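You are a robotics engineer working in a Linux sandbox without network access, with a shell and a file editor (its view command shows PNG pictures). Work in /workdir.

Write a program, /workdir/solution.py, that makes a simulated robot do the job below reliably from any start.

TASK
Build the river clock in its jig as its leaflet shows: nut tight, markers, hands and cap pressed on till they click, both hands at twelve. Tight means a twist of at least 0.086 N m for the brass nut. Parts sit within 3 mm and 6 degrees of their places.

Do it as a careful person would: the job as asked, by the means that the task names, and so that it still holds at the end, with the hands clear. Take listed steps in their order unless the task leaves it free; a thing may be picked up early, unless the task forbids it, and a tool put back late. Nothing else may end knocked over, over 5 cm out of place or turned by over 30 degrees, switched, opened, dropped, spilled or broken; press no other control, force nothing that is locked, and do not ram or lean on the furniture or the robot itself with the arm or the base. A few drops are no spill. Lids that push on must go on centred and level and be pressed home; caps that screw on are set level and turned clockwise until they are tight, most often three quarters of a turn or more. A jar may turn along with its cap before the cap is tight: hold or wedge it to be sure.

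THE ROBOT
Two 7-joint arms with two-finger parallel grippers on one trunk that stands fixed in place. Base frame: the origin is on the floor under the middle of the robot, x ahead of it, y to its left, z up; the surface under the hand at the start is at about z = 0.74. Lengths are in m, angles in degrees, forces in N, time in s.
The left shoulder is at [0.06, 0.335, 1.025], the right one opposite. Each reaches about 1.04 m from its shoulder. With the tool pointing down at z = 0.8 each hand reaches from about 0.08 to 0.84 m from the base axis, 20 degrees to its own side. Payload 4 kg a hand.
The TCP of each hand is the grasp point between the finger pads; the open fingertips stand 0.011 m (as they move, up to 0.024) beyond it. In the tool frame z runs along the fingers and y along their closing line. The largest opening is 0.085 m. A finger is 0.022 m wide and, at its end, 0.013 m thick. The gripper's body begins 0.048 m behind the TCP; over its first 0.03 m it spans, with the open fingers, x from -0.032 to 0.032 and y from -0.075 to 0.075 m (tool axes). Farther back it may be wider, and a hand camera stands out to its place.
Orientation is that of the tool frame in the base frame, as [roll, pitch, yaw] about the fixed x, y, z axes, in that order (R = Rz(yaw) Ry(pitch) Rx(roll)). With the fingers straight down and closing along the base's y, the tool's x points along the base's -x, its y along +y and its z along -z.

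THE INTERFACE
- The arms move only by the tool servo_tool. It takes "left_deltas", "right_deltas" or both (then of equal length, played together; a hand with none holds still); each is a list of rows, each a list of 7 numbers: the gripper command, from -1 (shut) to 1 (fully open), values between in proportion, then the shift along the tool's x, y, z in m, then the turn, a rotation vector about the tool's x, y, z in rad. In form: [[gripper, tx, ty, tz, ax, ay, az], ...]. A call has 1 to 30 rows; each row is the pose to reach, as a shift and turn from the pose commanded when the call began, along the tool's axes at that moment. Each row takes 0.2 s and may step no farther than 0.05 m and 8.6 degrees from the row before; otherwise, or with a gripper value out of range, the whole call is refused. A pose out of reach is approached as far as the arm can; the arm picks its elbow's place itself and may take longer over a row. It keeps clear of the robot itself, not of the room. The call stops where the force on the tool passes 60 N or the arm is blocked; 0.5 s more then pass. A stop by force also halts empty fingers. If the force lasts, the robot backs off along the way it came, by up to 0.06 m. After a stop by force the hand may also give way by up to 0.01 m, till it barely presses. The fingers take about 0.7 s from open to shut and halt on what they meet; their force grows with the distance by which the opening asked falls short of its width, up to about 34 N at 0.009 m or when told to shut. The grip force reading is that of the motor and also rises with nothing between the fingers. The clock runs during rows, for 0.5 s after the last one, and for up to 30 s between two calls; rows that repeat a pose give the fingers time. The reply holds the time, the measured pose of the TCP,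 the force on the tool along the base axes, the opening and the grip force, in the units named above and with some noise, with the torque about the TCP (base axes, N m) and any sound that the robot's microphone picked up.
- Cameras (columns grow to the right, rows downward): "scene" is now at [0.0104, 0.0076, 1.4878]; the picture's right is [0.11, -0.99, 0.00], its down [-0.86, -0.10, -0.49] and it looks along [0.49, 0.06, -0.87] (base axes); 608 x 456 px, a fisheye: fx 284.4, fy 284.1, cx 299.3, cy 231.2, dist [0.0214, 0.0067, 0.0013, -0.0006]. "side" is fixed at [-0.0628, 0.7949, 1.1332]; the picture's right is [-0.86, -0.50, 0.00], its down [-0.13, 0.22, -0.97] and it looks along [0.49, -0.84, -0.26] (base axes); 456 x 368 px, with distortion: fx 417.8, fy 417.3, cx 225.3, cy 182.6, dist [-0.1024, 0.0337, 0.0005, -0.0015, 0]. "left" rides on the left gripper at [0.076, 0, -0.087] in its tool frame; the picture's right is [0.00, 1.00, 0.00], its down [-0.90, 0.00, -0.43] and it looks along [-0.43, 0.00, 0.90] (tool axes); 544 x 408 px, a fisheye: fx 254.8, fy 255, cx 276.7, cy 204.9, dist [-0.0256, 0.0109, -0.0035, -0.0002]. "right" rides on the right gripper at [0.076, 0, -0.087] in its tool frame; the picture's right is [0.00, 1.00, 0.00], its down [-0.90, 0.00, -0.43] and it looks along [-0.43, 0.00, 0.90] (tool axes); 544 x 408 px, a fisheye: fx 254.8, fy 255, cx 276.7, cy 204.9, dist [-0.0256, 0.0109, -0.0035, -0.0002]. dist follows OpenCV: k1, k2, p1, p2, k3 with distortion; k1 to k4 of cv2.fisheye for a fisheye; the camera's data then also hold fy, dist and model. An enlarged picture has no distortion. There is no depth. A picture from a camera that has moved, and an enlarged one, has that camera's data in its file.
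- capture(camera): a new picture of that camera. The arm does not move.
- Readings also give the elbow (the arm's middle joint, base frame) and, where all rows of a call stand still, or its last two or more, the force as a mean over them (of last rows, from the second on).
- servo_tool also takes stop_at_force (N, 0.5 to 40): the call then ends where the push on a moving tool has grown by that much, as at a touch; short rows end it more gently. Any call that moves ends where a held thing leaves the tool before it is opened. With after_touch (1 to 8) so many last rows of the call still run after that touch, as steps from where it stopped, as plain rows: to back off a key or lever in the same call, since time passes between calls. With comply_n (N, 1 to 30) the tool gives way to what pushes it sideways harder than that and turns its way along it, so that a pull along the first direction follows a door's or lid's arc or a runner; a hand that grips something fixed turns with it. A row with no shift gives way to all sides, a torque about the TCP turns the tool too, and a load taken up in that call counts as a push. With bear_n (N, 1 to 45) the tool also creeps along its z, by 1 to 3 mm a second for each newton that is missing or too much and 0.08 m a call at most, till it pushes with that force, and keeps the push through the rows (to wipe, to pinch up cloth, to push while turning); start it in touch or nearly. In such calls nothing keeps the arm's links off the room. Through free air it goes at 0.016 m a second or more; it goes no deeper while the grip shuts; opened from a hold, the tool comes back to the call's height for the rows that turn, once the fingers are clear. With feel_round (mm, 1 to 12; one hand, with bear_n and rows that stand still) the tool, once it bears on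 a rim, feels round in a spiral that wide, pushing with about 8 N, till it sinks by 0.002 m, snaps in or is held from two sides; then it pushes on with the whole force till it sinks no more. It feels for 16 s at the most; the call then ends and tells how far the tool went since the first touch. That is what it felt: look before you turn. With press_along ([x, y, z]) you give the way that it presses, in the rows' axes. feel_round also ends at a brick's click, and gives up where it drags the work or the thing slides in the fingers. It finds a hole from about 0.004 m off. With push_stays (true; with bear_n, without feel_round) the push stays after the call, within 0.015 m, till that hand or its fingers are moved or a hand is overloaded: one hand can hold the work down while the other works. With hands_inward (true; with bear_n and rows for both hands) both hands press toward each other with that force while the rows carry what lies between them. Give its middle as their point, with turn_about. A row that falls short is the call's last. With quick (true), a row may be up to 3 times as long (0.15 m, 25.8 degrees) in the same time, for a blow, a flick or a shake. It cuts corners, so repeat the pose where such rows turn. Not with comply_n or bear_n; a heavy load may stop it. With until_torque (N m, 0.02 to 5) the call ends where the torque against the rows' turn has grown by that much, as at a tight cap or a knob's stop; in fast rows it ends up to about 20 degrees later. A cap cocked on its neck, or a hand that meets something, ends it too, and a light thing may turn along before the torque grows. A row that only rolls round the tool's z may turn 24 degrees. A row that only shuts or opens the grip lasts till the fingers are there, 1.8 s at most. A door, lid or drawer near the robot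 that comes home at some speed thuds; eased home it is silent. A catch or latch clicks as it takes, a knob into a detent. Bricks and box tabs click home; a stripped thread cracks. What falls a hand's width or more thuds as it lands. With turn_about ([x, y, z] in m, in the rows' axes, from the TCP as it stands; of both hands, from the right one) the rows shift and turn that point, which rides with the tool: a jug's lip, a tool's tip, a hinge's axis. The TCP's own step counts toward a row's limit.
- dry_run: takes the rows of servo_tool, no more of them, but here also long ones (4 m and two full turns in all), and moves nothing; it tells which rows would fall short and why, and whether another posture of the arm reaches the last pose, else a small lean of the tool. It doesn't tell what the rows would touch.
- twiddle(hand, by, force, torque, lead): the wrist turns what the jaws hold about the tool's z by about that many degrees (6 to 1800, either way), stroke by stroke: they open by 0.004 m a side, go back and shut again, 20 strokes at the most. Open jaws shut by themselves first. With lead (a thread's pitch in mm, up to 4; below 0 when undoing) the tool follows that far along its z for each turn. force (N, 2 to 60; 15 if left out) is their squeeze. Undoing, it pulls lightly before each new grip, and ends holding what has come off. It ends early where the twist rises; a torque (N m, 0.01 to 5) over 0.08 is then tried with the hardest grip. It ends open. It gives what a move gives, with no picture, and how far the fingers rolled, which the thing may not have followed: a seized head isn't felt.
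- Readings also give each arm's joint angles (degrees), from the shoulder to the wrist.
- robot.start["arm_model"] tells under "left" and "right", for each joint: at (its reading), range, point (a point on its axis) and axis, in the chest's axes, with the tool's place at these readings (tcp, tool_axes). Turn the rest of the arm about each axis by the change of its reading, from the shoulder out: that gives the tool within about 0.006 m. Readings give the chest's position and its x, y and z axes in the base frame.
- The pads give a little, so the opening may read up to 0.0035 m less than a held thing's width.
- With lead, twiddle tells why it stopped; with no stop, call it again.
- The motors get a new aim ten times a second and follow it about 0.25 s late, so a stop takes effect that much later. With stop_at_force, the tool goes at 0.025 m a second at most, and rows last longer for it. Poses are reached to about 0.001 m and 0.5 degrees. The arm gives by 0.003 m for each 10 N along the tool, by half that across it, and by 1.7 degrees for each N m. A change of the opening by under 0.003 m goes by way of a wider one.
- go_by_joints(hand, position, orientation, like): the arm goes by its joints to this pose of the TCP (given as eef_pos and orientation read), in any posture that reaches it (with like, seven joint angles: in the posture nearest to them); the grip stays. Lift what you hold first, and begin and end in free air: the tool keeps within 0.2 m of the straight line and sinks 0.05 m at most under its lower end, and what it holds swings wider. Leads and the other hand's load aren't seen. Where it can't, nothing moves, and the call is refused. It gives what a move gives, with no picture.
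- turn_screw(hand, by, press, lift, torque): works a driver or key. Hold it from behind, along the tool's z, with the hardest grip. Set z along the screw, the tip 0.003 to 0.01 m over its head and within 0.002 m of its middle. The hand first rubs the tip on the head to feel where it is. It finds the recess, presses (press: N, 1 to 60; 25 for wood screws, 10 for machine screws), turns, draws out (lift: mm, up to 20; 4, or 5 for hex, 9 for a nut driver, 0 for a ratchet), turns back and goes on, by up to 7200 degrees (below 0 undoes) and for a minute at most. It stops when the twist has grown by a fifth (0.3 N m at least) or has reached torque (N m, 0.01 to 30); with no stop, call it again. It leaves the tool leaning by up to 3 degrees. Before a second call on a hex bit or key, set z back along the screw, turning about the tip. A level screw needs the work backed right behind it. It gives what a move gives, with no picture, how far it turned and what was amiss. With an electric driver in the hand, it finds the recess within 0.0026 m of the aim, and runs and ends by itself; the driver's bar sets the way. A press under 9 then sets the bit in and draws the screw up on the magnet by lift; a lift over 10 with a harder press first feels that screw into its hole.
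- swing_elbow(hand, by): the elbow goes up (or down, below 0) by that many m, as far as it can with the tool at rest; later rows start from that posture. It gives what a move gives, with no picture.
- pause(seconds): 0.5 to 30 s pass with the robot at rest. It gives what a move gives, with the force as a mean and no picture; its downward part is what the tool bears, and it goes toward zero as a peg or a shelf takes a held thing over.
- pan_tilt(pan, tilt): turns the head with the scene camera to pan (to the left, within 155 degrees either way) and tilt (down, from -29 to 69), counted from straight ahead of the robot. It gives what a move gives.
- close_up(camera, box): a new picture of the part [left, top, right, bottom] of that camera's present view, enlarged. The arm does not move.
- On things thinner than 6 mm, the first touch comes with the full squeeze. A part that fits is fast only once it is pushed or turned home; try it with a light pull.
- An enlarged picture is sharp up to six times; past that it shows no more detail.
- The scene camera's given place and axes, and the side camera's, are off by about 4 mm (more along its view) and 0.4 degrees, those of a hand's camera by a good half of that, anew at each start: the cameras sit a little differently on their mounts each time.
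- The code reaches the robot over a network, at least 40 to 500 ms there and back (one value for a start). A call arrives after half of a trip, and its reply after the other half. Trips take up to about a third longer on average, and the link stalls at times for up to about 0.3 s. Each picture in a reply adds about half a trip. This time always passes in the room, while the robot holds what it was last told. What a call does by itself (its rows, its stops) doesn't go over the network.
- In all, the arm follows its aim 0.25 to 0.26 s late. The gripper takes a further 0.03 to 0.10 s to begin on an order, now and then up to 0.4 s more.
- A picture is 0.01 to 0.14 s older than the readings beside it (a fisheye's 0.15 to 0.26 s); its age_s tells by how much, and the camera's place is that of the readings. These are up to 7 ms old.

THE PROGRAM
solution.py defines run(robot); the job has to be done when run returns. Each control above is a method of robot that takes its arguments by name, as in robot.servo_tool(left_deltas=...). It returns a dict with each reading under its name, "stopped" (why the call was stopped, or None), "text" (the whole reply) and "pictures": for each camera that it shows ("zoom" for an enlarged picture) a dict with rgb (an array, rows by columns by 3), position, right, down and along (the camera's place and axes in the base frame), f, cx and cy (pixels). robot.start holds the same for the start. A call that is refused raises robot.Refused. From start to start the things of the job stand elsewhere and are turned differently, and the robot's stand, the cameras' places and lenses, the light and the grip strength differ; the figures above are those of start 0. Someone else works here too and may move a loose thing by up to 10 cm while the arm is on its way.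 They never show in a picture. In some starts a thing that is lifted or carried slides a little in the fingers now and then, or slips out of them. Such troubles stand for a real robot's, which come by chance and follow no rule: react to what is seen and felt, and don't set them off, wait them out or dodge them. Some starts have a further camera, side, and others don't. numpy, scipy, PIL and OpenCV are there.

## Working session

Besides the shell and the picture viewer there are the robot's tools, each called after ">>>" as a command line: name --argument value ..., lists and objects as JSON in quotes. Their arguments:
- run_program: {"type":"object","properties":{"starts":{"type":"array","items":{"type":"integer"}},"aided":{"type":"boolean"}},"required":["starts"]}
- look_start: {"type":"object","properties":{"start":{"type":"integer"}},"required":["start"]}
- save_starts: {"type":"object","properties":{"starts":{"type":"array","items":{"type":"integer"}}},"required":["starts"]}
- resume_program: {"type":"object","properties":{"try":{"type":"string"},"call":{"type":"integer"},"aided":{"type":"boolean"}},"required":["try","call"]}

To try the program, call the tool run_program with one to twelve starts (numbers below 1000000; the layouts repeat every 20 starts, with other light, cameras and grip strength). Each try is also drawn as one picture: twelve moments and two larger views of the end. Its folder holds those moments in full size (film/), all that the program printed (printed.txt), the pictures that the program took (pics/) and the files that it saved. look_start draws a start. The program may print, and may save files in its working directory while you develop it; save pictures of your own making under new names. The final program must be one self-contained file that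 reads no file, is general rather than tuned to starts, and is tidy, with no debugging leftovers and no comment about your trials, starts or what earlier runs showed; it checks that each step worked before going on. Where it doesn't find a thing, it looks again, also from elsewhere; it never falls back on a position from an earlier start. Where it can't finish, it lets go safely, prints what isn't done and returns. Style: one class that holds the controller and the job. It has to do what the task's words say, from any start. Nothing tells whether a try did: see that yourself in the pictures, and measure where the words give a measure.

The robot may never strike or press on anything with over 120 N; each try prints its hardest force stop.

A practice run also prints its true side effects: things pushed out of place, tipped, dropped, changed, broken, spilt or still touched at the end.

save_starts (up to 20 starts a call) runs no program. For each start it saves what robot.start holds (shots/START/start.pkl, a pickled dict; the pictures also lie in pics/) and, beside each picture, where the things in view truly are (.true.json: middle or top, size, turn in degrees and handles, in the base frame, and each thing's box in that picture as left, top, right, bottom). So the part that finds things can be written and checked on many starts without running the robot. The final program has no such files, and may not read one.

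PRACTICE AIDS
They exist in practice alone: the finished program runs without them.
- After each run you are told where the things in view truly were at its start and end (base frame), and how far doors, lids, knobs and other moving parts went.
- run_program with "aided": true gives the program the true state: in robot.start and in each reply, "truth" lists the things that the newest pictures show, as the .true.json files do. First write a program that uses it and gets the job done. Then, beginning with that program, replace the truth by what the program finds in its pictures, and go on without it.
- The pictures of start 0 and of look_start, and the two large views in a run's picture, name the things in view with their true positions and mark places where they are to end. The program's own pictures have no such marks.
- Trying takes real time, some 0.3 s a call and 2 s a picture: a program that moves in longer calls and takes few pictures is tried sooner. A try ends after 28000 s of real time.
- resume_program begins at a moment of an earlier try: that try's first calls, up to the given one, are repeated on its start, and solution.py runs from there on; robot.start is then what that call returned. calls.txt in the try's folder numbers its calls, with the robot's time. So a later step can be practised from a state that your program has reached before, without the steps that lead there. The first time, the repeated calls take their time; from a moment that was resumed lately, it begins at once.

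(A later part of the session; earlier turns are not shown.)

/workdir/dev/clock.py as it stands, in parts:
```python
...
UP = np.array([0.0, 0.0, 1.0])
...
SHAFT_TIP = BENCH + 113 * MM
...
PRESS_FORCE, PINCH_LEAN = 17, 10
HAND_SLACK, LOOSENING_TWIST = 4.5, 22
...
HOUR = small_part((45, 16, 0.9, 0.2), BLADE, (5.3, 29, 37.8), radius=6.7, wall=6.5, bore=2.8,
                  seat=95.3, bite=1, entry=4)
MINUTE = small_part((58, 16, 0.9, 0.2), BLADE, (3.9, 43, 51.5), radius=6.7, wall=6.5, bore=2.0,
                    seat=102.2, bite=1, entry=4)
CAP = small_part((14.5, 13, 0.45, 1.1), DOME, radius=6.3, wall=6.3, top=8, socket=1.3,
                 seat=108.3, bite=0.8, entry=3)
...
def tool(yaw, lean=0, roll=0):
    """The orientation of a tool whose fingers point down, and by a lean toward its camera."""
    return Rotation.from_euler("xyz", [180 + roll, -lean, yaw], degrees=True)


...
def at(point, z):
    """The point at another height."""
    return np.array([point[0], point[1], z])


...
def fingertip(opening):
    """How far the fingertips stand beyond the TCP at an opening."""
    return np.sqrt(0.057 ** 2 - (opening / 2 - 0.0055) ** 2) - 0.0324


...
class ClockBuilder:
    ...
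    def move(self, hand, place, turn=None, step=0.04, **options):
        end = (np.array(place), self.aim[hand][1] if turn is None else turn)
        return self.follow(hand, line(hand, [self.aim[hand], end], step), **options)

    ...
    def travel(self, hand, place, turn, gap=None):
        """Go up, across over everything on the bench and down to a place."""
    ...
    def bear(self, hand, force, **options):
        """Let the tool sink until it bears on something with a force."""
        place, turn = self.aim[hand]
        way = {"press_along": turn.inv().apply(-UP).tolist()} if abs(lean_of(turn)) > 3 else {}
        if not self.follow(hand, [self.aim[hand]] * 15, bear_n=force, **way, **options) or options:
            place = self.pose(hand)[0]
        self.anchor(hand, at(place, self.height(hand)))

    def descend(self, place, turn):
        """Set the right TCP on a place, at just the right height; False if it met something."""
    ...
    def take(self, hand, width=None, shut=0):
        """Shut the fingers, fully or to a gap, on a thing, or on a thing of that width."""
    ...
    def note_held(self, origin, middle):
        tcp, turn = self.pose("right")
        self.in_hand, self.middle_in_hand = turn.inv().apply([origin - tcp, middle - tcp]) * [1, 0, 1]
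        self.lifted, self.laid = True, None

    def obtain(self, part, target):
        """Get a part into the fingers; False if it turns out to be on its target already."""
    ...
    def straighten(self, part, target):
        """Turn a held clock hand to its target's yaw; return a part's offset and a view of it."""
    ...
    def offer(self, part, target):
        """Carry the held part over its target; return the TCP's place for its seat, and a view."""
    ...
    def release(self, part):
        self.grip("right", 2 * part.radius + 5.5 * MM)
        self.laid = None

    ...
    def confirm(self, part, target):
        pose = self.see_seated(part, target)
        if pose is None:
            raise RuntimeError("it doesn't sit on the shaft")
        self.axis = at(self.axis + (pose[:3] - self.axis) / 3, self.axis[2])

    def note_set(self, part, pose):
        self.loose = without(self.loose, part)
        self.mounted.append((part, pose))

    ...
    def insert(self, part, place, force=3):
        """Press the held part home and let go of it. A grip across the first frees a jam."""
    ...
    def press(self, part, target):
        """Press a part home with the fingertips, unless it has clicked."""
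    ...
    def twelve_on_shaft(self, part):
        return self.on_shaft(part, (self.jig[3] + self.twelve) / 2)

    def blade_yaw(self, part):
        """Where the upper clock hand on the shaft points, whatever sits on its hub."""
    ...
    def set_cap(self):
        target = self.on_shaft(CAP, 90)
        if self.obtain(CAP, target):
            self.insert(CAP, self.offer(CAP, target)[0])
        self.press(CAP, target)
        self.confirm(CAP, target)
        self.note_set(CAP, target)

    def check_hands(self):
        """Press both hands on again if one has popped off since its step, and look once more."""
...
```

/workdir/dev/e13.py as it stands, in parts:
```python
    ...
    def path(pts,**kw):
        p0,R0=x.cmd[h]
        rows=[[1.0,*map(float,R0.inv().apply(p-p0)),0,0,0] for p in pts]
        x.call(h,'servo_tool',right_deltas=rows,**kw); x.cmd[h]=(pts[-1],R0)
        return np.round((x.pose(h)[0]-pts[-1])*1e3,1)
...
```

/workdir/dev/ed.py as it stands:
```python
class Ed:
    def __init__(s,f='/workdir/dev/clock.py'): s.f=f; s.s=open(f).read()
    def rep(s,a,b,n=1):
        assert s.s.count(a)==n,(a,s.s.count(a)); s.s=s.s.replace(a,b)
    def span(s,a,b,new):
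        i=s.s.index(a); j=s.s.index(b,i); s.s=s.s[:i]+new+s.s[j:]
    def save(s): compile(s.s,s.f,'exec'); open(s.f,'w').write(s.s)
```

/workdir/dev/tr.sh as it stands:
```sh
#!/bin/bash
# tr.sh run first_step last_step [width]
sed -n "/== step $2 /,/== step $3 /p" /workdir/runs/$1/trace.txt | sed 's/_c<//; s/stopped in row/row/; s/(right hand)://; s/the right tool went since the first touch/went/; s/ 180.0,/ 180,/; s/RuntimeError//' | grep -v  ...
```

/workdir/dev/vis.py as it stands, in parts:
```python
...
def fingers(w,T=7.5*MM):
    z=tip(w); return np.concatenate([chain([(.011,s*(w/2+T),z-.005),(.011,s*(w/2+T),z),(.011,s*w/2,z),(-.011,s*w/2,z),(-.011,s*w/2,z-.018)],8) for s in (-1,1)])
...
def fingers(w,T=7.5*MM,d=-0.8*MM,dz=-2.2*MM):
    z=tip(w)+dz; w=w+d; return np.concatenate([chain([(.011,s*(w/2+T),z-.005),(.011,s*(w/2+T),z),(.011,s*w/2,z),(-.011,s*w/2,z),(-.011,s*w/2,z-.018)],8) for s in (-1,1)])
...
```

>>> run_program --starts '[201,203,204,208,2011,2018]'

```text
start 201: the program ran to its end; ended at 968 s after 474 calls; force stops 0; side effects: none; picture: runs/059_start201/film.png
truly, at the start (base frame, m): clock movement middle [0.38, 0.268, 0.772], turned -82.0 degrees; river dial middle [0.549, 0.302, 0.799], turned -70.0 degrees; rubber washer middle [0.624, -0.129, 0.757], turned -92.0 degrees; steel washer middle [0.56, -0.127, 0.757], turned -92.0 degrees; brass hour marker middle [0.353, -0.059, 0.755], turned -86.0 degrees; maple hour marker middle [0.356, -0.097, 0.755], turned -86.0 degrees; maple hour marker middle [0.359, -0.135, 0.755], turned -86.0 degrees; brass hour marker middle [0.362, -0.173, 0.755], turned -86.0 degrees; maple hour marker middle [0.365, -0.211, 0.755], turned -86.0 degrees; maple hour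 marker middle [0.368, -0.248, 0.755], turned -86.0 degrees; brass hour marker middle [0.395, -0.056, 0.755], turned -86.0 degrees; maple hour marker middle [0.398, -0.094, 0.755], turned -86.0 degrees; maple hour marker middle [0.401, -0.132, 0.755], turned -86.0 degrees; brass hour marker middle [0.404, -0.169, 0.755], turned -86.0 degrees; maple hour marker middle [0.407, -0.207, 0.755], turned -86.0 degrees; maple hour marker middle [0.409, -0.245, 0.755], turned -86.0 degrees
truly, at the end (base frame, m): clock movement middle [0.465, 0.07, 0.821], turned -91.0 degrees; river dial middle [0.471, 0.069, 0.817], turned -89.0 degrees; rubber washer middle [0.465, 0.07, 0.806], turned -122.0 degrees; steel washer middle [0.465, 0.07, 0.827], turned -115.0 degrees; brass hour marker middle [0.353, -0.059, 0.755], turned -86.0 degrees; maple hour marker middle [0.356, -0.097, 0.755], turned -86.0 degrees; maple hour marker middle [0.359, -0.135, 0.755], turned -86.0 degrees; brass hour marker middle [0.362, -0.173, 0.755], turned -86.0 degrees; maple hour marker middle [0.365, -0.211, 0.755], turned -86.0 degrees; maple hour marker middle [0.368, -0.248, 0.755], turned -86.0 degrees; brass hour marker middle [0.395, -0.056, 0.755], turned -86.0 degrees; maple hour marker middle [0.398, -0.094, 0.755], turned -86.0 degrees; maple hour marker middle [0.401, -0.132, 0.755], turned -86.0 degrees; brass hour marker middle [0.404, -0.169, 0.755], turned -86.0 degrees; maple hour marker middle [0.407, -0.207, 0.755], turned -86.0 degrees; maple hour marker middle [0.409, -0.245, 0.755], turned -86.0 degrees
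210:snap 226:pop 290:snap 291:pop 295:snap off: it isn't fast at twelve
322:snap 351:snap | pop test 363:pop popped 1 | 375:snap 389:pop 407:snap 408:pop 426:snap 427:pop hand check: it isn't fast at twelve
465:snap The clock is built.
t 967.8 calls 474

start 203: the program ran to its end; ended at 939 s after 452 calls; force stops 0; side effects: none; picture: runs/059_start203/film.png
truly, at the start (base frame, m): clock movement middle [0.432, 0.22, 0.772], turned -125.0 degrees; river dial middle [0.416, 0.421, 0.799], turned -124.0 degrees; rubber washer middle [0.609, -0.119, 0.757], turned -93.0 degrees; steel washer middle [0.545, -0.116, 0.757], turned -93.0 degrees; brass hour marker middle [0.351, -0.151, 0.755], turned -80.0 degrees; maple hour marker middle [0.358, -0.188, 0.755], turned -80.0 degrees; maple hour marker middle [0.364, -0.225, 0.755], turned -80.0 degrees; brass hour marker middle [0.371, -0.263, 0.755], turned -80.0 degrees; maple hour marker middle [0.377, -0.3, 0.755], turned -80.0 degrees; maple hour marker middle [0.384, -0.338, 0.755], turned -80.0 degrees; brass hour marker middle [0.392, -0.143, 0.755], turned -80.0 degrees; maple hour marker middle [0.399, -0.181, 0.755], turned -80.0 degrees; maple hour marker middle [0.405, -0.218, 0.755], turned -80.0 degrees; brass hour marker middle [0.412, -0.256, 0.755], turned -80.0 degrees; maple hour marker middle [0.418, -0.293, 0.755], turned -80.0 degrees; maple hour marker middle [0.425, -0.331, 0.755], turned -80.0 degrees
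truly, at the end (base frame, m): clock movement middle [0.465, 0.07, 0.821], turned -90.0 degrees; river dial middle [0.47, 0.07, 0.817], turned -89.0 degrees; rubber washer middle [0.465, 0.069, 0.806], turned -122.0 degrees; steel washer middle [0.465, 0.07, 0.827], turned -106.0 degrees; brass hour marker middle [0.351, -0.151, 0.755], turned -80.0 degrees; maple hour marker middle [0.358, -0.188, 0.755], turned -80.0 degrees; maple hour marker middle [0.364, -0.225, 0.755], turned -80.0 degrees; brass hour marker middle [0.371, -0.263, 0.755], turned -80.0 degrees; maple hour marker middle [0.377, -0.3, 0.755], turned -80.0 degrees; maple hour marker middle [0.384, -0.338, 0.755], turned -80.0 degrees; brass hour marker middle [0.392, -0.143, 0.755], turned -80.0 degrees; maple hour marker middle [0.399, -0.181, 0.755], turned -80.0 degrees; maple hour marker middle [0.405, -0.218, 0.755], turned -80.0 degrees; brass hour marker middle [0.412, -0.256, 0.755], turned -80.0 degrees; maple hour marker middle [0.418, -0.293, 0.755], turned -80.0 degrees; maple hour marker middle [0.425, -0.331, 0.755], turned -80.0 degrees
219:snap 235:pop 261:snap | pop test 273:pop 274:snap popped 1 | 293:snap 309:pop 337:snap 338:pop 356:snap 357:pop 375:snap off: it isn't fast at twelve
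402:snap 423:pop 425:pop 443:snap The clock is built.
t 938.9 calls 452

start 204: the program ran to its end; ended at 918 s after 406 calls; force stops 0; side effects: none; picture: runs/059_start204/film.png
truly, at the start (base frame, m): clock movement middle [0.38, 0.289, 0.772], turned -98.0 degrees; river dial middle [0.546, 0.268, 0.799], turned -111.0 degrees; rubber washer middle [0.614, -0.104, 0.757], turned -90.0 degrees; steel washer middle [0.55, -0.105, 0.757], turned -90.0 degrees; brass hour marker middle [0.375, -0.071, 0.755], turned -98.0 degrees; maple hour marker middle [0.37, -0.108, 0.755], turned -98.0 degrees; maple hour marker middle [0.364, -0.146, 0.755], turned -98.0 degrees; brass hour marker middle [0.358, -0.183, 0.755], turned -98.0 degrees; maple hour marker middle [0.353, -0.221, 0.755], turned -98.0 degrees; maple hour marker middle [0.347, -0.259, 0.755], turned -98.0 degrees; brass hour marker middle [0.417, -0.077, 0.755], turned -98.0 degrees; maple hour marker middle [0.411, -0.114, 0.755], turned -98.0 degrees; maple hour marker middle [0.405, -0.152, 0.755], turned -98.0 degrees; brass hour marker middle [0.4, -0.19, 0.755], turned -98.0 degrees; maple hour marker middle [0.394, -0.227, 0.755], turned -98.0 degrees; maple hour marker middle [0.389, -0.265, 0.755], turned -98.0 degrees
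truly, at the end (base frame, m): clock movement middle [0.465, 0.07, 0.821], turned -90.0 degrees; river dial middle [0.471, 0.07, 0.817], turned -87.0 degrees; rubber washer middle [0.466, 0.07, 0.806], turned -119.0 degrees; steel washer middle [0.465, 0.069, 0.827], turned -110.0 degrees; brass hour marker middle [0.375, -0.071, 0.755], turned -98.0 degrees; maple hour marker middle [0.37, -0.108, 0.755], turned -98.0 degrees; maple hour marker middle [0.364, -0.146, 0.755], turned -98.0 degrees; brass hour marker middle [0.358, -0.183, 0.755], turned -98.0 degrees; maple hour marker middle [0.353, -0.221, 0.755], turned -98.0 degrees; maple hour marker middle [0.347, -0.259, 0.755], turned -98.0 degrees; brass hour marker middle [0.417, -0.077, 0.755], turned -98.0 degrees; maple hour marker middle [0.411, -0.114, 0.755], turned -98.0 degrees; maple hour marker middle [0.405, -0.152, 0.755], turned -98.0 degrees; brass hour marker middle [0.4, -0.19, 0.755], turned -98.0 degrees; maple hour marker middle [0.394, -0.227, 0.755], turned -98.0 degrees; maple hour marker middle [0.389, -0.265, 0.755], turned -98.0 degrees
213:snap 227:pop 245:snap 246:pop 266:snap 267:pop 287:snap 288:pop off: it isn't fast at twelve
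321:snap 345:snap 375:snap 376:pop 377:snap | pop test 387:pop popped 1 | 398:snap The clock is built.
t 918.4 calls 406

start 208: the program ran to its end; ended at 906 s after 435 calls; force stops 0; side effects: none; picture: runs/059_start208/film.png
truly, at the start (base frame, m): clock movement middle [0.359, 0.274, 0.772], turned -77.0 degrees; river dial middle [0.534, 0.338, 0.799], turned -65.0 degrees; rubber washer middle [0.632, -0.119, 0.757], turned -93.0 degrees; steel washer middle [0.568, -0.115, 0.757], turned -93.0 degrees; brass hour marker middle [0.403, -0.109, 0.755], turned -99.0 degrees; maple hour marker middle [0.398, -0.147, 0.755], turned -99.0 degrees; maple hour marker middle [0.392, -0.184, 0.755], turned -99.0 degrees; brass hour marker middle [0.386, -0.222, 0.755], turned -99.0 degrees; maple hour marker middle [0.38, -0.259, 0.755], turned -99.0 degrees; maple hour marker middle [0.374, -0.297, 0.755], turned -99.0 degrees; brass hour marker middle [0.445, -0.116, 0.755], turned -99.0 degrees; maple hour marker middle [0.439, -0.153, 0.755], turned -99.0 degrees; maple hour marker middle [0.433, -0.191, 0.755], turned -99.0 degrees; brass hour marker middle [0.427, -0.228, 0.755], turned -99.0 degrees; maple hour marker middle [0.422, -0.266, 0.755], turned -99.0 degrees; maple hour marker middle [0.416, -0.303, 0.755], turned -99.0 degrees
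truly, at the end (base frame, m): clock movement middle [0.465, 0.07, 0.821], turned -90.0 degrees; river dial middle [0.471, 0.069, 0.817], turned -89.0 degrees; rubber washer middle [0.465, 0.069, 0.806], turned -124.0 degrees; steel washer middle [0.465, 0.069, 0.827], turned -117.0 degrees; brass hour marker middle [0.403, -0.109, 0.755], turned -99.0 degrees; maple hour marker middle [0.398, -0.147, 0.755], turned -99.0 degrees; maple hour marker middle [0.392, -0.184, 0.755], turned -99.0 degrees; brass hour marker middle [0.386, -0.222, 0.755], turned -99.0 degrees; maple hour marker middle [0.38, -0.259, 0.755], turned -99.0 degrees; maple hour marker middle [0.374, -0.297, 0.755], turned -99.0 degrees; brass hour marker middle [0.445, -0.116, 0.755], turned -99.0 degrees; maple hour marker middle [0.439, -0.153, 0.755], turned -99.0 degrees; maple hour marker middle [0.433, -0.191, 0.755], turned -99.0 degrees; brass hour marker middle [0.427, -0.228, 0.755], turned -99.0 degrees; maple hour marker middle [0.422, -0.266, 0.755], turned -99.0 degrees; maple hour marker middle [0.416, -0.303, 0.755], turned -99.0 degrees
214:snap 228:pop off: it isn't fast at twelve
318:snap 338:snap 352:pop 356:snap 381:snap | pop test 393:pop, pop popped 2 | 404:snap The clock is built.
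t 905.6 calls 435

start 2011: the program ran to its end; ended at 868 s after 385 calls; force stops 0; side effects: none; picture: runs/059_start2011/film.png
truly, at the start (base frame, m): clock movement middle [0.357, 0.216, 0.772], turned -95.0 degrees; river dial middle [0.495, 0.409, 0.799], turned -56.0 degrees; rubber washer middle [0.592, -0.105, 0.757], turned -90.0 degrees; steel washer middle [0.528, -0.105, 0.757], turned -90.0 degrees; brass hour marker middle [0.348, -0.141, 0.755], turned -69.0 degrees; maple hour marker middle [0.362, -0.176, 0.755], turned -69.0 degrees; maple hour marker middle [0.375, -0.212, 0.755], turned -69.0 degrees; brass hour marker middle [0.389, -0.247, 0.755], turned -69.0 degrees; maple hour marker middle [0.403, -0.283, 0.755], turned -69.0 degrees; maple hour marker middle [0.416, -0.318, 0.755], turned -69.0 degrees; brass hour marker middle [0.388, -0.126, 0.755], turned -69.0 degrees; maple hour marker middle [0.401, -0.161, 0.755], turned -69.0 degrees; maple hour marker middle [0.415, -0.197, 0.755], turned -69.0 degrees; brass hour marker middle [0.428, -0.232, 0.755], turned -69.0 degrees; maple hour marker middle [0.442, -0.268, 0.755], turned -69.0 degrees; maple hour marker middle [0.455, -0.303, 0.755], turned -69.0 degrees
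truly, at the end (base frame, m): clock movement middle [0.465, 0.071, 0.821], turned -90.0 degrees; river dial middle [0.47, 0.071, 0.817], turned -89.0 degrees; rubber washer middle [0.465, 0.071, 0.806], turned -120.0 degrees; steel washer middle [0.465, 0.071, 0.827], turned -113.0 degrees; brass hour marker middle [0.348, -0.141, 0.755], turned -69.0 degrees; maple hour marker middle [0.362, -0.176, 0.755], turned -69.0 degrees; maple hour marker middle [0.375, -0.212, 0.755], turned -69.0 degrees; brass hour marker middle [0.389, -0.247, 0.755], turned -69.0 degrees; maple hour marker middle [0.403, -0.283, 0.755], turned -69.0 degrees; maple hour marker middle [0.416, -0.318, 0.755], turned -69.0 degrees; brass hour marker middle [0.388, -0.126, 0.755], turned -69.0 degrees; maple hour marker middle [0.401, -0.161, 0.755], turned -69.0 degrees; maple hour marker middle [0.415, -0.197, 0.755], turned -69.0 degrees; brass hour marker middle [0.428, -0.232, 0.755], turned -69.0 degrees; maple hour marker middle [0.442, -0.268, 0.755], turned -69.0 degrees; maple hour marker middle [0.455, -0.303, 0.755], turned -69.0 degrees
217:snap 231:pop 263:snap 287:snap 303:pop 329:snap 350:snap | pop test 364:pop, pop 365:pop popped 3 | 376:snap, snap The clock is built.
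t 867.5 calls 385

start 2018: the program ran to its end; ended at 968 s after 396 calls; force stops 0; side effects: none; picture: runs/059_start2018/film.png
truly, at the start (base frame, m): clock movement middle [0.459, 0.226, 0.772], turned -125.0 degrees; river dial middle [0.507, 0.406, 0.799], turned -69.0 degrees; rubber washer middle [0.574, -0.116, 0.757], turned -91.0 degrees; steel washer middle [0.51, -0.115, 0.757], turned -91.0 degrees; brass hour marker middle [0.395, -0.133, 0.755], turned -92.0 degrees; maple hour marker middle [0.394, -0.171, 0.755], turned -92.0 degrees; maple hour marker middle [0.392, -0.208, 0.755], turned -92.0 degrees; brass hour marker middle [0.391, -0.246, 0.755], turned -92.0 degrees; maple hour marker middle [0.39, -0.284, 0.755], turned -92.0 degrees; maple hour marker middle [0.389, -0.322, 0.755], turned -92.0 degrees; brass hour marker middle [0.437, -0.134, 0.755], turned -92.0 degrees; maple hour marker middle [0.436, -0.172, 0.755], turned -92.0 degrees; maple hour marker middle [0.434, -0.21, 0.755], turned -92.0 degrees; brass hour marker middle [0.433, -0.248, 0.755], turned -92.0 degrees; maple hour marker middle [0.432, -0.286, 0.755], turned -92.0 degrees; maple hour marker middle [0.431, -0.324, 0.755], turned -92.0 degrees
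truly, at the end (base frame, m): clock movement middle [0.466, 0.07, 0.821], turned -90.0 degrees; river dial middle [0.471, 0.069, 0.817], turned -90.0 degrees; rubber washer middle [0.466, 0.069, 0.806], turned -120.0 degrees; steel washer middle [0.465, 0.07, 0.827], turned -110.0 degrees; brass hour marker middle [0.395, -0.133, 0.755], turned -92.0 degrees; maple hour marker middle [0.394, -0.171, 0.755], turned -92.0 degrees; maple hour marker middle [0.392, -0.208, 0.755], turned -92.0 degrees; brass hour marker middle [0.391, -0.246, 0.755], turned -92.0 degrees; maple hour marker middle [0.39, -0.284, 0.755], turned -92.0 degrees; maple hour marker middle [0.389, -0.322, 0.755], turned -92.0 degrees; brass hour marker middle [0.437, -0.134, 0.755], turned -92.0 degrees; maple hour marker middle [0.436, -0.172, 0.755], turned -92.0 degrees; maple hour marker middle [0.434, -0.21, 0.755], turned -92.0 degrees; brass hour marker middle [0.433, -0.248, 0.755], turned -92.0 degrees; maple hour marker middle [0.432, -0.286, 0.755], turned -92.0 degrees; maple hour marker middle [0.431, -0.324, 0.755], turned -92.0 degrees
215:snap 229:pop 250:snap | pop test 268:pop popped 1 | 287:snap 301:pop 308:snap 385:snap, snap The clock is built.
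t 967.7 calls 396
```

```bash
cd /workdir; dev/tr.sh 059_start204 7 13 135 | grep -v -E "settle<(descend|hover|travel)|see<grasp" | head -120
```

```text
== step 7 off after call 199
205 t569.5 grip<take r [553.0 -229.6 782.4] 180.2,0.1,1.4 F[0.5 -0.3 0.6] op13.6
208 t577.1 settle<bring r [464.5 70.0 891.3] 180.2,0.0,9.9 F[1.2 0.6 -0.9] op13.6
209 t578.0 settle<bring r [464.5 69.9 891.2] 180.1,0.0,9.9 F[-0.3 0.6 0.1] op13.6
    FIT#51 see<straighten score 0.43 at [464.7 69.5 864.8] yaw 9.5 d [-0.1 -0.5 0.0] -0.4
211 t579.5 straighten<offer r [464.5 69.9 891.2] 180.1,0.0,9.9 F[-0.6 -0.7 0.2] op13.6
212 t580.7 lower<insert r [465.8 69.7 882.4] 180.1,0.1,9.9 F[0.1 -0.6 0.9] op13.6
213 t584.3 bear<lower r [465.8 69.4 862.1] 180.1,-0.2,9.9 F[0.1 -0.3 5.2] op13.6 heard: snap
215 t586.1 grip<release r [465.1 70.7 862.1] 180,-0.1,10.4 F[-0.2 -0.9 -0.4] op18.3
    FIT#52 see<see_seated score 0.47 at [465.3 70.3 835.3] yaw 9.1 d [0.2 0.2 0.0] 7.4
    FIT#53 blade_yaw score 0.57 at [465.6 70.1 835.3] yaw 9.4 d [0.4 0.0 0.0] 7.6
226 t600.9 grip<take r [465.6 70.7 861.3] 180,0.2,9.4 F[-0.4 -0.2 -0.4] op13.7
227 t602.3 reset_hand<turn_to_twelve r [465.7 70.5 861.3] 180.3,0.0,-12.7 F[-0.9 0.0 -0.6] op13.7 heard: pop
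    FIT#54 see<straighten score 0.37 at [464.1 69.9 835.3] yaw -7.2 d [-1.2 -0.8 0.0] 5.5
229 t603.9 straighten<reset_hand r [465.7 70.6 861.5] 180.1,0.0,-3.7 F[-0.3 0.0 0.4] op13.7
    FIT#55 see<straighten score 0.32 at [466.2 70.1 835.5] yaw 0.9 d [0.8 -0.6 0.0] 4.6
231 t605.4 straighten<reset_hand r [465.6 70.5 861.5] 180.1,-0.1,-2.6 F[-0.5 -0.7 0.5] op13.7
    FIT#56 see<straighten score 0.33 at [464.6 70.6 835.5] yaw 2.6 d [-0.7 0.0 0.0] 5.2
233 t606.9 straighten<reset_hand r [465.5 70.5 861.4] 180.1,0.0,-3.3 F[0.1 -0.7 -1.0] op13.7
234 t610.4 bear<push r [466.5 69.8 859.0] 180.6,-0.4,-3.3 F[-0.2 -1.1 15.9] op13.7
236 t612.6 grip<release r [466.9 69.4 858.8] 180.2,0.0,-3.3 F[-0.8 0.0 0.0] op18.8
    FIT#57 blade_yaw score 0.64 at [465.8 69.9 835.3] yaw 1.9 d [0.6 -0.3 0.0] 0.1
245 t624.2 grip<take r [465.0 69.8 860.9] 180.1,0.1,1.7 F[-0.1 -0.4 1.0] op13.8 heard: snap
246 t625.6 reset_hand<turn_to_twelve r [464.8 69.9 860.9] 180.2,0.1,-20.3 F[0.5 0.0 0.5] op13.8 heard: pop
    FIT#58 see<straighten score 0.39 at [464.5 70.2 835.3] yaw -14.5 d [-0.6 0.3 0.0] 5.8
248 t627.4 straighten<reset_hand r [465.1 69.7 860.9] 180.1,0.1,-4.1 F[0.1 0.2 0.3] op13.8
    FIT#59 see<straighten score 0.34 at [465.1 69.5 835.3] yaw 1.8 d [-0.3 -0.2 0.0] 5.9
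250 t628.9 straighten<reset_hand r [465.0 69.8 861.0] 180.1,0.1,-4.1 F[-0.8 0.2 -0.6] op13.8
    FIT#60 see<straighten score 0.35 at [465.0 69.6 835.4] yaw 2.0 d [-0.3 -0.2 0.0] 6.1
252 t630.4 straighten<reset_hand r [465.0 69.8 861.0] 180.1,0.1,-4.1 F[0.6 -0.2 -0.3] op13.8
253 t634.0 bear<push r [466.0 70.2 859.4] 180.6,-0.4,-4.0 F[-0.4 -1.5 16.8] op13.8
255 t636.0 grip<release r [466.1 70.1 859.6] 180.1,0.1,-4.0 F[0.4 0.1 -0.8] op18.7
    FIT#61 blade_yaw score 0.64 at [466.5 69.8 835.3] yaw 1.1 d [1.3 -0.4 0.0] -0.7
266 t650.2 grip<take r [464.2 69.2 860.8] 180,0.1,1.3 F[0.2 -0.7 0.0] op13.7 heard: snap
267 t651.6 reset_hand<turn_to_twelve r [464.1 69.6 860.9] 179.8,0.0,22.9 F[0.0 0.3 -0.4] op13.7 heard: pop
    FIT#62 see<straighten score 0.36 at [464.5 69.4 835.4] yaw 18.6 d [-0.7 -0.6 0.0] -4.3
269 t653.4 straighten<reset_hand r [464.4 69.2 860.8] 179.9,-0.1,6.0 F[-0.5 0.3 0.0] op13.7
    FIT#63 see<straighten score 0.36 at [465.6 69.5 835.3] yaw 1.5 d [0.1 0.2 0.0] -4.5
271 t654.9 straighten<reset_hand r [464.4 69.3 860.8] 179.9,-0.1,6.1 F[1.2 -0.1 0.5] op13.7
    FIT#64 see<straighten score 0.37 at [465.7 69.7 835.3] yaw 1.5 d [0.2 0.3 0.0] -4.6
273 t656.2 straighten<reset_hand r [464.4 69.3 860.8] 179.9,-0.1,6.7 F[-0.5 -0.1 0.4] op13.7
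274 t659.8 bear<push r [465.3 70.8 859.8] 180.2,-0.4,6.6 F[-2.8 -0.9 15.7] op13.7
276 t661.7 grip<release r [464.8 70.3 860.1] 179.8,-0.1,6.6 F[0.8 -0.4 -0.4] op19.1
    FIT#65 blade_yaw score 0.64 at [465.8 70.3 835.3] yaw 2.5 d [0.6 0.2 0.0] 0.7
287 t675.8 grip<take r [464.9 70.6 861.1] 179.9,0.0,2.5 F[0.2 1.4 -0.1] op13.7 heard: snap
288 t677.2 reset_hand<turn_to_twelve r [464.9 70.1 861.1] 180.1,0.0,-19.7 F[-0.1 -0.7 0.2] op13.7 heard: pop
    FIT#66 see<straighten score 0.41 at [464.1 70.6 835.3] yaw -13.8 d [-1.1 0.6 0.0] 5.9
290 t679.1 straighten<reset_hand r [464.7 70.4 861.1] 179.9,0.0,-4.3 F[0.7 0.4 1.2] op13.7
    FIT#67 see<straighten score 0.33 at [465.6 70.3 835.3] yaw 0.9 d [0.6 0.0 0.0] 5.2
292 t680.5 straighten<reset_hand r [464.7 70.5 861.3] 179.9,0.0,-3.3 F[-0.6 0.1 -0.1] op13.7
    FIT#68 see<straighten score 0.35 at [463.9 70.3 835.5] yaw 2.5 d [-1.1 -0.2 0.0] 5.8
294 t681.9 straighten<reset_hand r [464.6 70.4 861.1] 179.9,0.0,-4.0 F[-0.6 -0.3 0.3] op13.7
295 t685.5 bear<push r [466.1 70.0 858.4] 180.5,-0.6,-3.9 F[1.0 -0.8 16.8] op13.7
297 t687.3 grip<release r [464.8 70.2 857.9] 180,0.0,-3.8 F[0.1 0.1 -0.3] op19.1
!!  off ("it isn't fast at twelve")
    TUMBLED#0 HOUR ev 79 score 0.29 guess [489.9 66.7 832.0] at [479.4 70.8 836.9] yaw 0 tilt 0 roll 0
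    TUMBLED#1 HOUR ev -35 score 0.27 guess [449.7 -1.1 832.0] at [457.9 2.7 817.8] yaw 84 tilt 0 roll 90
    TUMBLED#2 HOUR ev -1 score 0.22 guess [482.0 -7.4 832.0] at [475.6 1.7 846.9] yaw 266 tilt 32 roll 90
    TUMBLED#3 HOUR ev 242 score 0.70 guess [480.8 70.6 840.5] at [480.2 70.2 837.4] yaw 0 tilt 6 roll 0
    PLAN cost 3 yaw 0 lean -0 later 6 tips [464.7 70.2 834.1] plain True thin False ground 0.826
321 t779.9 shift<probe r [464.8 70.3 866.1] 179.9,0.1,2.0 F[0.0 0.3 1.0] op7.7 heard: snap row 12  touch
    FIT#69 see<see_seated score 0.49 at [465.2 69.4 835.3] yaw 1.6 d [0.0 -0.8 0.0] -0.1
    FIT#70 blade_yaw score 0.64 at [465.3 69.3 835.3] yaw 1.8 d [0.1 -0.6 0.0] 0.0
== step 8 minute hand after call 327
337 t802.8 grip<take r [553.4 -282.0 781.9] 180,0.0,0.7 F[0.4 -0.7 -0.1] op13.7
340 t810.4 settle<bring r [465.0 70.2 891.2] 179.9,0.0,2.0 F[0.3 0.8 0.9] op13.7
341 t811.9 settle<bring r [464.8 70.0 891.6] 180,0.0,2.0 F[0.3 -0.1 0.4] op13.7
    FIT#72 see<straighten score 0.46 at [464.7 69.8 865.7] yaw 2.1 d [-0.8 -0.2 0.0] 0.1
343 t813.4 straighten<offer r [464.7 70.0 891.6] 180,0.0,2.0 F[-0.8 -1.2 0.3] op13.7
344 t814.6 lower<insert r [464.6 69.4 882.0] 180,0.1,2.0 F[-0.1 0.3 0.0] op13.7
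345 t818.2 bear<lower r [465.9 70.6 868.3] 180,-0.2,2.1 F[1.2 -0.9 4.3] op13.7 heard: snap
347 t820.0 grip<release r [464.3 69.1 867.4] 180.1,-0.2,1.5 F[-0.9 0.2 -0.9] op18.4
    FIT#73 see<see_seated score 0.55 at [464.8 69.9 842.2] yaw 2.3 d [-0.5 0.0 0.0] 0.5
    FIT#74 blade_yaw score 0.61 at [465.2 70.0 842.2] yaw 2.2 d [0.1 0.1 0.0] 0.4
== step 9 cap after call 353
360 t839.6 grip<take r [547.8 -160.7 781.3] 180,0.1,119.9 F[0.0 0.4 0.3] op12.2
363 t847.0 settle<bring r [464.8 71.0 889.9] 180,0.0,90.0 F[-0.7 0.2 0.1] op12.2
    FIT#76 see<straighten score 0.45 at [464.7 69.9 864.6] yaw 90.0 d [-0.1 -1.6 0.0] 0.0
365 t848.9 lower<insert r [465.6 70.4 883.0] 180,0.0,90.0 F[-0.1 0.0 -0.6] op12.2
366 t852.5 bear<lower r [465.9 69.4 876.6] 179.9,0.0,90.0 F[-0.7 0.1 3.3] op12.2
368 t856.9 bear<lower r [466.0 69.4 876.7] 180,0.0,90.0 F[0.2 -1.2 3.3] op12.2
370 t863.6 bear<lower r [465.4 68.0 877.5] 179.9,-0.6,90.2 F[-0.3 0.7 0.8] op12.2 went: [0.0003, -0.0015, 0.0001] row 15  it sank and b
373 t872.2 bear<lower r [467.2 70.6 874.9] 180.3,-0.3,90.2 F[0.5 -0.5 -0.6] op12.2 went: [0.0008, 0.0005, -0.0024] row 15  it sank and 
375 t876.6 bear<push r [464.9 70.4 872.7] 179.7,-0.7,90.2 F[-0.9 -1.2 16.6] op12.0 heard: snap
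377 t878.4 grip<release r [463.5 69.9 871.5] 180.2,-0.2,90.2 F[1.0 -0.4 0.3] op18.5 heard: snap
    FIT#77 see<see_seated score 0.60 at [465.0 69.2 848.3] yaw 90.0 d [-0.1 -0.7 0.0] 0.0
== step 10 pop after call 381
386 t892.4 grip<take r [464.8 70.0 867.7] 180,0.0,0.2 F[0.9 0.8 0.3] op13.6
387 t893.6 _pop<traced r [464.4 69.9 867.6] 179.7,0.0,14.0 F[0.5 0.1 0.8] op13.6 heard: pop
388 t894.8 _pop<traced r [464.6 69.8 867.6] 180,0.1,-3.9 F[0.0 0.6 -0.9] op13.6
389 t895.7 grip<release r [464.6 69.8 867.6] 180,0.1,-3.8 F[-0.4 0.6 -0.1] op18.3
== step 11 hand check after call 389
    FIT#78 blade_yaw score 0.61 at [466.3 69.5 842.2] yaw -0.5 d [1.3 -0.2 0.0] -2.3
398 t907.5 grip<take r [465.1 69.4 859.9] 179.8,0.0,-0.5 F[-0.5 -0.3 -0.1] op13.5 heard: snap
399 t908.5 grip<release r [465.1 69.4 859.9] 179.8,0.0,-0.5 F[-0.7 -0.3 -0.2] op18.7
    FIT#79 blade_yaw score 0.65 at [465.2 70.0 842.2] yaw -0.3 d [0.2 0.3 0.0] -2.1
== step 12 clearing the right hand after call 403
== step 13 clearing the left hand after call 406
```

```bash
cd /workdir; f() { dev/tr.sh 059_start$1 $2 $3 125 | grep -E "^[0-9]+ t|==|!!" | grep -v -E "settle<|straighten<" | sed -E 's/ t[0-9.]+ / /; s/<[a-z_]* r / /'; }; f 208 7 9; f 2018 7 12; f 2011 7 8
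```

```text
== step 7 off after call 202
206 grip [564.7 -239.6 781.9] 179.9,0.0,-3.3 F[-0.4 0.2 0.3] op13.6
213 lower [464.8 68.9 882.3] 179.8,-0.1,-6.5 F[1.2 0.9 0.1] op13.6
214 bear [465.2 70.1 861.3] 179.9,-0.2,-6.5 F[-1.6 0.1 3.9] op13.6 heard: snap
216 grip [465.7 70.3 861.7] 179.9,-0.2,-6.5 F[0.0 -0.2 -0.3] op19.3
227 grip [465.0 70.3 860.8] 179.9,-0.2,-6.6 F[0.3 0.2 0.1] op13.5
228 reset_hand [464.9 70.2 860.6] 179.8,0.0,15.5 F[0.2 0.8 3.1] op13.5 heard: pop
235 bear [466.3 70.2 861.5] 180.5,-0.2,0.0 F[0.0 0.6 16.1] op13.5
237 grip [466.7 70.9 862.2] 180.1,0.3,-0.1 F[0.4 -0.1 0.1] op19.2
248 grip [465.0 69.2 861.1] 180,-0.1,0.5 F[1.1 0.0 1.6] op13.7
249 reset_hand [466.4 70.2 861.9] 180.2,0.1,-21.3 F[0.0 0.4 0.9] op13.7
256 bear [465.5 69.9 860.1] 180.5,-0.7,-1.1 F[-0.9 -1.3 17.6] op13.7
258 grip [465.2 69.6 859.6] 179.9,0.1,-1.0 F[-0.4 0.6 0.2] op18.4
271 grip [465.3 69.7 861.3] 180,0.3,-1.1 F[0.4 -0.3 -0.8] op13.7
272 reset_hand [465.3 69.9 861.1] 179.9,0.1,20.9 F[-0.4 -0.6 1.8] op13.7
279 bear [464.9 69.8 862.0] 180.5,-0.6,-0.6 F[0.0 -1.2 16.6] op13.7
281 grip [464.8 70.8 862.4] 180.1,0.3,-0.7 F[0.0 0.8 0.1] op19.2
296 grip [464.1 70.3 860.4] 180,0.3,0.5 F[-0.3 -0.1 0.6] op13.5
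297 reset_hand [464.7 70.9 861.3] 180,0.3,-21.4 F[-0.4 0.3 1.5] op13.5
304 bear [463.6 69.1 857.8] 180.5,-0.4,-2.0 F[-0.3 -0.9 16.7] op13.5
306 grip [463.1 68.5 858.1] 180.2,0.1,-2.0 F[-0.8 -1.4 2.4] op18.5
!!  off ("it isn't fast at twelve")
318 shift [464.9 70.0 866.3] 180,0.0,-0.3 F[-0.3 -0.7 0.9] op6.8 heard: snap row 12  touch
== step 8 off after call 324
330 grip [560.4 -292.9 782.2] 180,-0.1,-3.5 F[-0.1 1.3 0.2] op13.4
337 lower [465.6 69.0 883.5] 180,-0.1,7.2 F[-0.4 0.9 -0.6] op13.4
338 bear [465.2 69.1 869.1] 180.1,-0.1,7.2 F[-2.0 -0.8 5.1] op13.4 heard: snap
340 grip [465.2 69.1 869.1] 180,-0.1,7.2 F[0.2 -0.2 0.5] op19.2
351 grip [464.7 70.5 868.3] 179.9,0.0,8.9 F[-0.2 1.2 0.3] op13.5
352 reset_hand [465.5 70.5 868.9] 180,0.1,-13.2 F[1.3 0.1 1.3] op13.5 heard: pop
359 grip [465.5 70.3 868.1] 179.8,0.0,-0.8 F[0.1 1.0 0.1] op19.2
== step 9 cap after call 363
== step 7 off after call 201
207 grip [511.9 -241.7 781.2] 179.9,0.0,0.1 F[0.5 0.2 0.6] op13.8
214 lower [465.8 70.5 881.7] 180.2,0.1,26.3 F[-0.5 -0.6 -0.4] op13.8
215 bear [466.3 71.2 861.3] 180,-0.3,26.2 F[0.5 -0.4 5.0] op13.8 heard: snap
217 grip [465.4 71.4 861.3] 180,-0.2,26.2 F[1.4 0.4 -0.3] op19.4
228 grip [466.1 70.1 861.0] 180.1,0.0,25.9 F[-0.1 0.7 0.7] op13.9
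229 reset_hand [466.3 70.2 861.0] 180.2,0.1,4.3 F[0.7 0.2 -0.2] op13.9 heard: pop
236 bear [466.8 70.5 860.2] 180.7,-0.4,-3.7 F[-1.0 -0.1 15.7] op13.9
238 grip [466.5 70.7 860.9] 180.1,0.2,-3.9 F[0.5 -0.3 0.0] op18.3
247 grip [464.8 70.4 862.0] 180,0.1,2.3 F[0.4 -0.7 0.2] op13.5
248 reset_hand [464.7 70.2 862.0] 180,0.2,-19.7 F[0.2 0.4 -0.4] op13.5
255 grip [464.8 70.7 861.0] 179.9,0.0,1.1 F[0.7 -0.2 -0.3] op19.3
== step 8 pop after call 259
266 grip [466.2 70.0 861.2] 179.9,0.0,0.2 F[0.6 -0.5 0.5] op13.4
267 _pop [466.1 69.8 861.2] 179.9,-0.1,13.2 F[-1.4 -0.4 0.1] op14.1
268 _pop [465.8 69.8 861.1] 179.9,-0.4,-3.9 F[1.7 0.5 1.2] op13.4 heard: pop
269 grip [465.6 69.8 860.6] 179.7,0.3,-3.9 F[-0.5 0.5 -0.8] op19.3
== step 9 off after call 269
279 grip [511.3 -291.0 781.4] 180.1,-0.2,-0.4 F[0.0 0.5 0.0] op13.6
286 lower [463.7 70.5 880.7] 180,-0.1,-5.6 F[0.0 0.8 -0.9] op13.6
287 bear [465.7 70.9 867.7] 180,-0.4,-5.6 F[1.8 -0.7 3.9] op13.6 heard: snap
289 grip [465.3 70.9 867.4] 179.9,-0.3,-5.6 F[-0.3 -0.1 -0.5] op19.0
300 grip [465.5 70.2 868.0] 179.9,0.1,-6.1 F[1.0 1.3 -0.5] op13.7
301 reset_hand [465.8 70.6 868.1] 179.8,0.2,15.6 F[-0.7 -0.7 -0.4] op13.7 heard: pop
308 bear [466.7 70.3 867.9] 180.4,-0.4,0.8 F[0.6 -1.1 16.1] op13.7 heard: snap
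310 grip [467.9 70.7 869.0] 179.9,0.3,0.8 F[0.4 0.0 0.5] op19.3
325 grip [465.0 70.0 868.4] 179.9,0.1,6.1 F[-0.6 -0.1 -0.2] op13.6
326 reset_hand [465.3 70.1 868.6] 180,0.4,-15.9 F[-0.6 -0.1 0.6] op13.6
333 grip [465.9 70.2 868.6] 179.8,0.4,0.3 F[-0.7 0.2 -0.3] op18.4
342 grip [466.2 70.4 868.2] 179.8,-0.1,17.1 F[-0.4 0.4 0.2] op13.6
343 reset_hand [465.1 71.2 868.0] 179.8,-0.3,-4.9 F[-0.3 -1.9 0.1] op13.6
350 grip [465.8 71.0 868.7] 179.8,-0.2,1.0 F[-0.2 0.4 0.4] op18.6
== step 10 cap after call 354
367 grip [510.7 -170.7 781.9] 180,-0.2,120.1 F[0.1 0.2 -0.4] op12.3
372 lower [465.2 70.6 882.5] 179.9,0.1,90.1 F[-0.1 0.0 -0.9] op12.3
373 bear [464.7 71.4 876.9] 179.8,0.1,90.1 F[0.4 0.2 2.2] op12.3
375 bear [465.0 71.6 876.9] 179.8,0.1,90.1 F[-1.5 0.1 2.4] op12.3
377 bear [466.5 68.8 876.3] 179.9,-0.6,90.1 F[0.1 -0.2 1.2] op12.3 went: [0.0004, -0.0018, 0.0001] row 15  it 
380 bear [465.3 69.4 877.5] 180,-0.6,90.0 F[0.3 -0.9 2.9] op12.3 went: [-0.0001, -0.0008, -0.0001]
383 bear [465.4 70.0 876.4] 180.1,-0.7,90.4 F[-0.1 -2.5 1.3] op12.3 went: [0.0005, -0.0012, -0.0024] row 15  i
385 bear [466.2 69.0 873.7] 179.5,-1.3,90.4 F[-0.8 -0.9 16.0] op12.3 heard: snap, snap
387 grip [464.9 68.4 875.1] 180,-0.6,90.4 F[0.5 0.5 -0.1] op18.0
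== step 11 hand check after call 391
== step 12 clearing the right hand after call 393
== step 7 off after call 199
205 grip [529.9 -229.5 781.7] 180,-0.1,0.4 F[-0.6 0.6 -0.2] op13.3
212 lower [462.4 69.2 883.0] 179.9,-0.1,-4.3 F[-0.3 -0.5 -0.9] op13.3
213 bear [463.0 70.6 874.5] 180.1,-0.3,-4.2 F[1.7 -0.7 4.8] op13.3
215 bear [463.0 70.9 874.4] 180,-0.2,-4.2 F[2.2 0.6 5.2] op13.3
217 bear [465.4 70.0 862.1] 179.8,0.7,-4.3 F[0.3 0.4 1.3] op13.3 went: [0.0022, -0.0007, -0.0124] heard: snap 
219 grip [465.3 69.9 862.1] 179.8,0.8,-4.3 F[0.0 -0.1 -0.1] op18.5
230 grip [465.2 70.5 860.3] 179.8,0.1,-4.5 F[0.3 -1.1 0.0] op13.6
231 reset_hand [464.9 70.7 860.3] 179.9,0.2,17.3 F[0.6 -0.8 0.3] op13.6 heard: pop
238 bear [464.7 70.1 860.2] 180.5,-0.5,5.1 F[-0.4 -1.4 17.1] op13.6
240 grip [464.6 70.0 860.7] 180,0.1,5.1 F[-0.3 0.3 -0.3] op18.9
255 grip [464.8 71.1 860.6] 180.1,0.1,0.3 F[0.1 -1.0 0.2] op13.6
256 reset_hand [464.8 71.0 860.3] 179.9,0.1,22.4 F[-0.3 0.5 1.8] op13.6
263 bear [464.7 71.0 859.4] 180.5,-0.5,1.0 F[-0.9 -0.3 16.8] op13.6 heard: snap
265 grip [465.8 71.5 857.8] 180.1,0.0,1.1 F[0.5 -0.1 0.0] op18.8
== step 8 off after call 269
```

```bash
cd /workdir; cat > /tmp/e.py <<'E'
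import sys; sys.path.insert(0,'/workdir/dev')
from ed import Ed
e=Ed()
e.span("    def take_hub(","    def set_cap(",'''    def is_twelve(self, yaw):
        return max(abs(yaw - self.twelve), abs(yaw - self.jig[3])) < HAND_SLACK

    def take_hub(self, part, yaw):
        """Grip a part on the shaft; the fingertips come beside the blade of a clock hand."""
        seat, width = at(self.axis, part.seat), 2 * part.radius
        self.travel("right", at(seat, SHAFT_TIP + 0.035), tool(yaw), width + 0.011)
        if not self.descend(seat + (part.bite + fingertip(width)) * UP, tool(yaw)):
            raise RuntimeError("the fingers met something on their way down")
        self.take("right", width)
        self.note_held(seat, seat)

    def turn_to_twelve(self, part, yaw):
        """Twist a clock hand on the shaft loose, and turn it to twelve."""
        target = self.twelve_on_shaft(part)
        twist = np.copysign(LOOSENING_TWIST, target[3] - yaw)
        self.take_hub(part, yaw)
        self.move("right", self.aim["right"][0], tool(yaw + twist))
        for _ in range(3):  # The blade has some play between the fingers.
            self.straighten(part, target)
        self.release(part)

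    def set_hand(self, part):
        target = self.twelve_on_shaft(part)
        if self.obtain(part, target):
            self.insert(part, self.offer(part, target)[0], 5)
        for _ in range(4):
            self.press(part, target)
            self.confirm(part, target)
            yaw = self.blade_yaw(part)
            if self.is_twelve(yaw):
                return self.note_set(part, target)
            self.turn_to_twelve(part, yaw)
        raise RuntimeError("it doesn't point to twelve")

''')
e.span("    def check_hands(","    # --- The job",'''    def check_hands(self):
        """Look at the upper hand once more, and press on again what has popped off the shaft."""
        yaw = self.blade_yaw(MINUTE)
        if not self.is_twelve(yaw):
            self.turn_to_twelve(MINUTE, yaw)
            raise RuntimeError("the minute hand had left twelve")
        for part in (HOUR, MINUTE, CAP):
            if self.popped > self.clicked:
                self.take_hub(part, yaw)
                self.bear("right", PRESS_FORCE / (1 + self.failures % 3), comply_n=1.5)
                self.release(part)
        if self.popped > self.clicked:
            raise RuntimeError("a part on the shaft is loose")

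''')
e.save()
E
python3 /tmp/e.py; awk 'length>100{print FILENAME": "FNR": "length}' dev/clock.py | wc -l;  awk 'length>100{print FNR": "$0}' dev/clock.py
```

```text
12
188:         a, b = (middle + wrap(turn.as_euler("xyz", degrees=True) - middle) for turn in (first, last))
244:               for x in np.linspace(-deep, deep, 6 if near else 3) for y in np.linspace(near, far, 4)]
479:     """The direction of a picture's edges, as a unit vector at twice its angle, and their strength."""
972:         """Open fingers that have lost their part and have shut on something else, like the shaft."""
1002:         zoom = self.call("close_up", camera=camera, box=box.astype(int).tolist())["pictures"]["zoom"]
1319:         """Bring the dial down, clear of the pins; return its pose and whether it found the thread."""
1398:         """Take a thin thing that lies flat, with a light grip and the tips pressed on the ground."""
1432:         self.in_hand, self.middle_in_hand = turn.inv().apply([origin - tcp, middle - tcp]) * [1, 0, 1]
1548:                 below = apart(found.origin, target) < 4 * MM and found.origin[2] < part.seat - 5 * MM
1567:             ways += [(turned, 0, way * out) for turned, way in ((0, -1), (180, 1)) for out in (20, 27)]
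1681:             arrived = ((upright or part.stem or part is NUT) and apart(found.origin, target) < 3.5 * MM
1848:                 self.twelve += wrap(bearing(seen[:3] - self.axis) - bearing(hole[:3] - self.axis)) / 2
```

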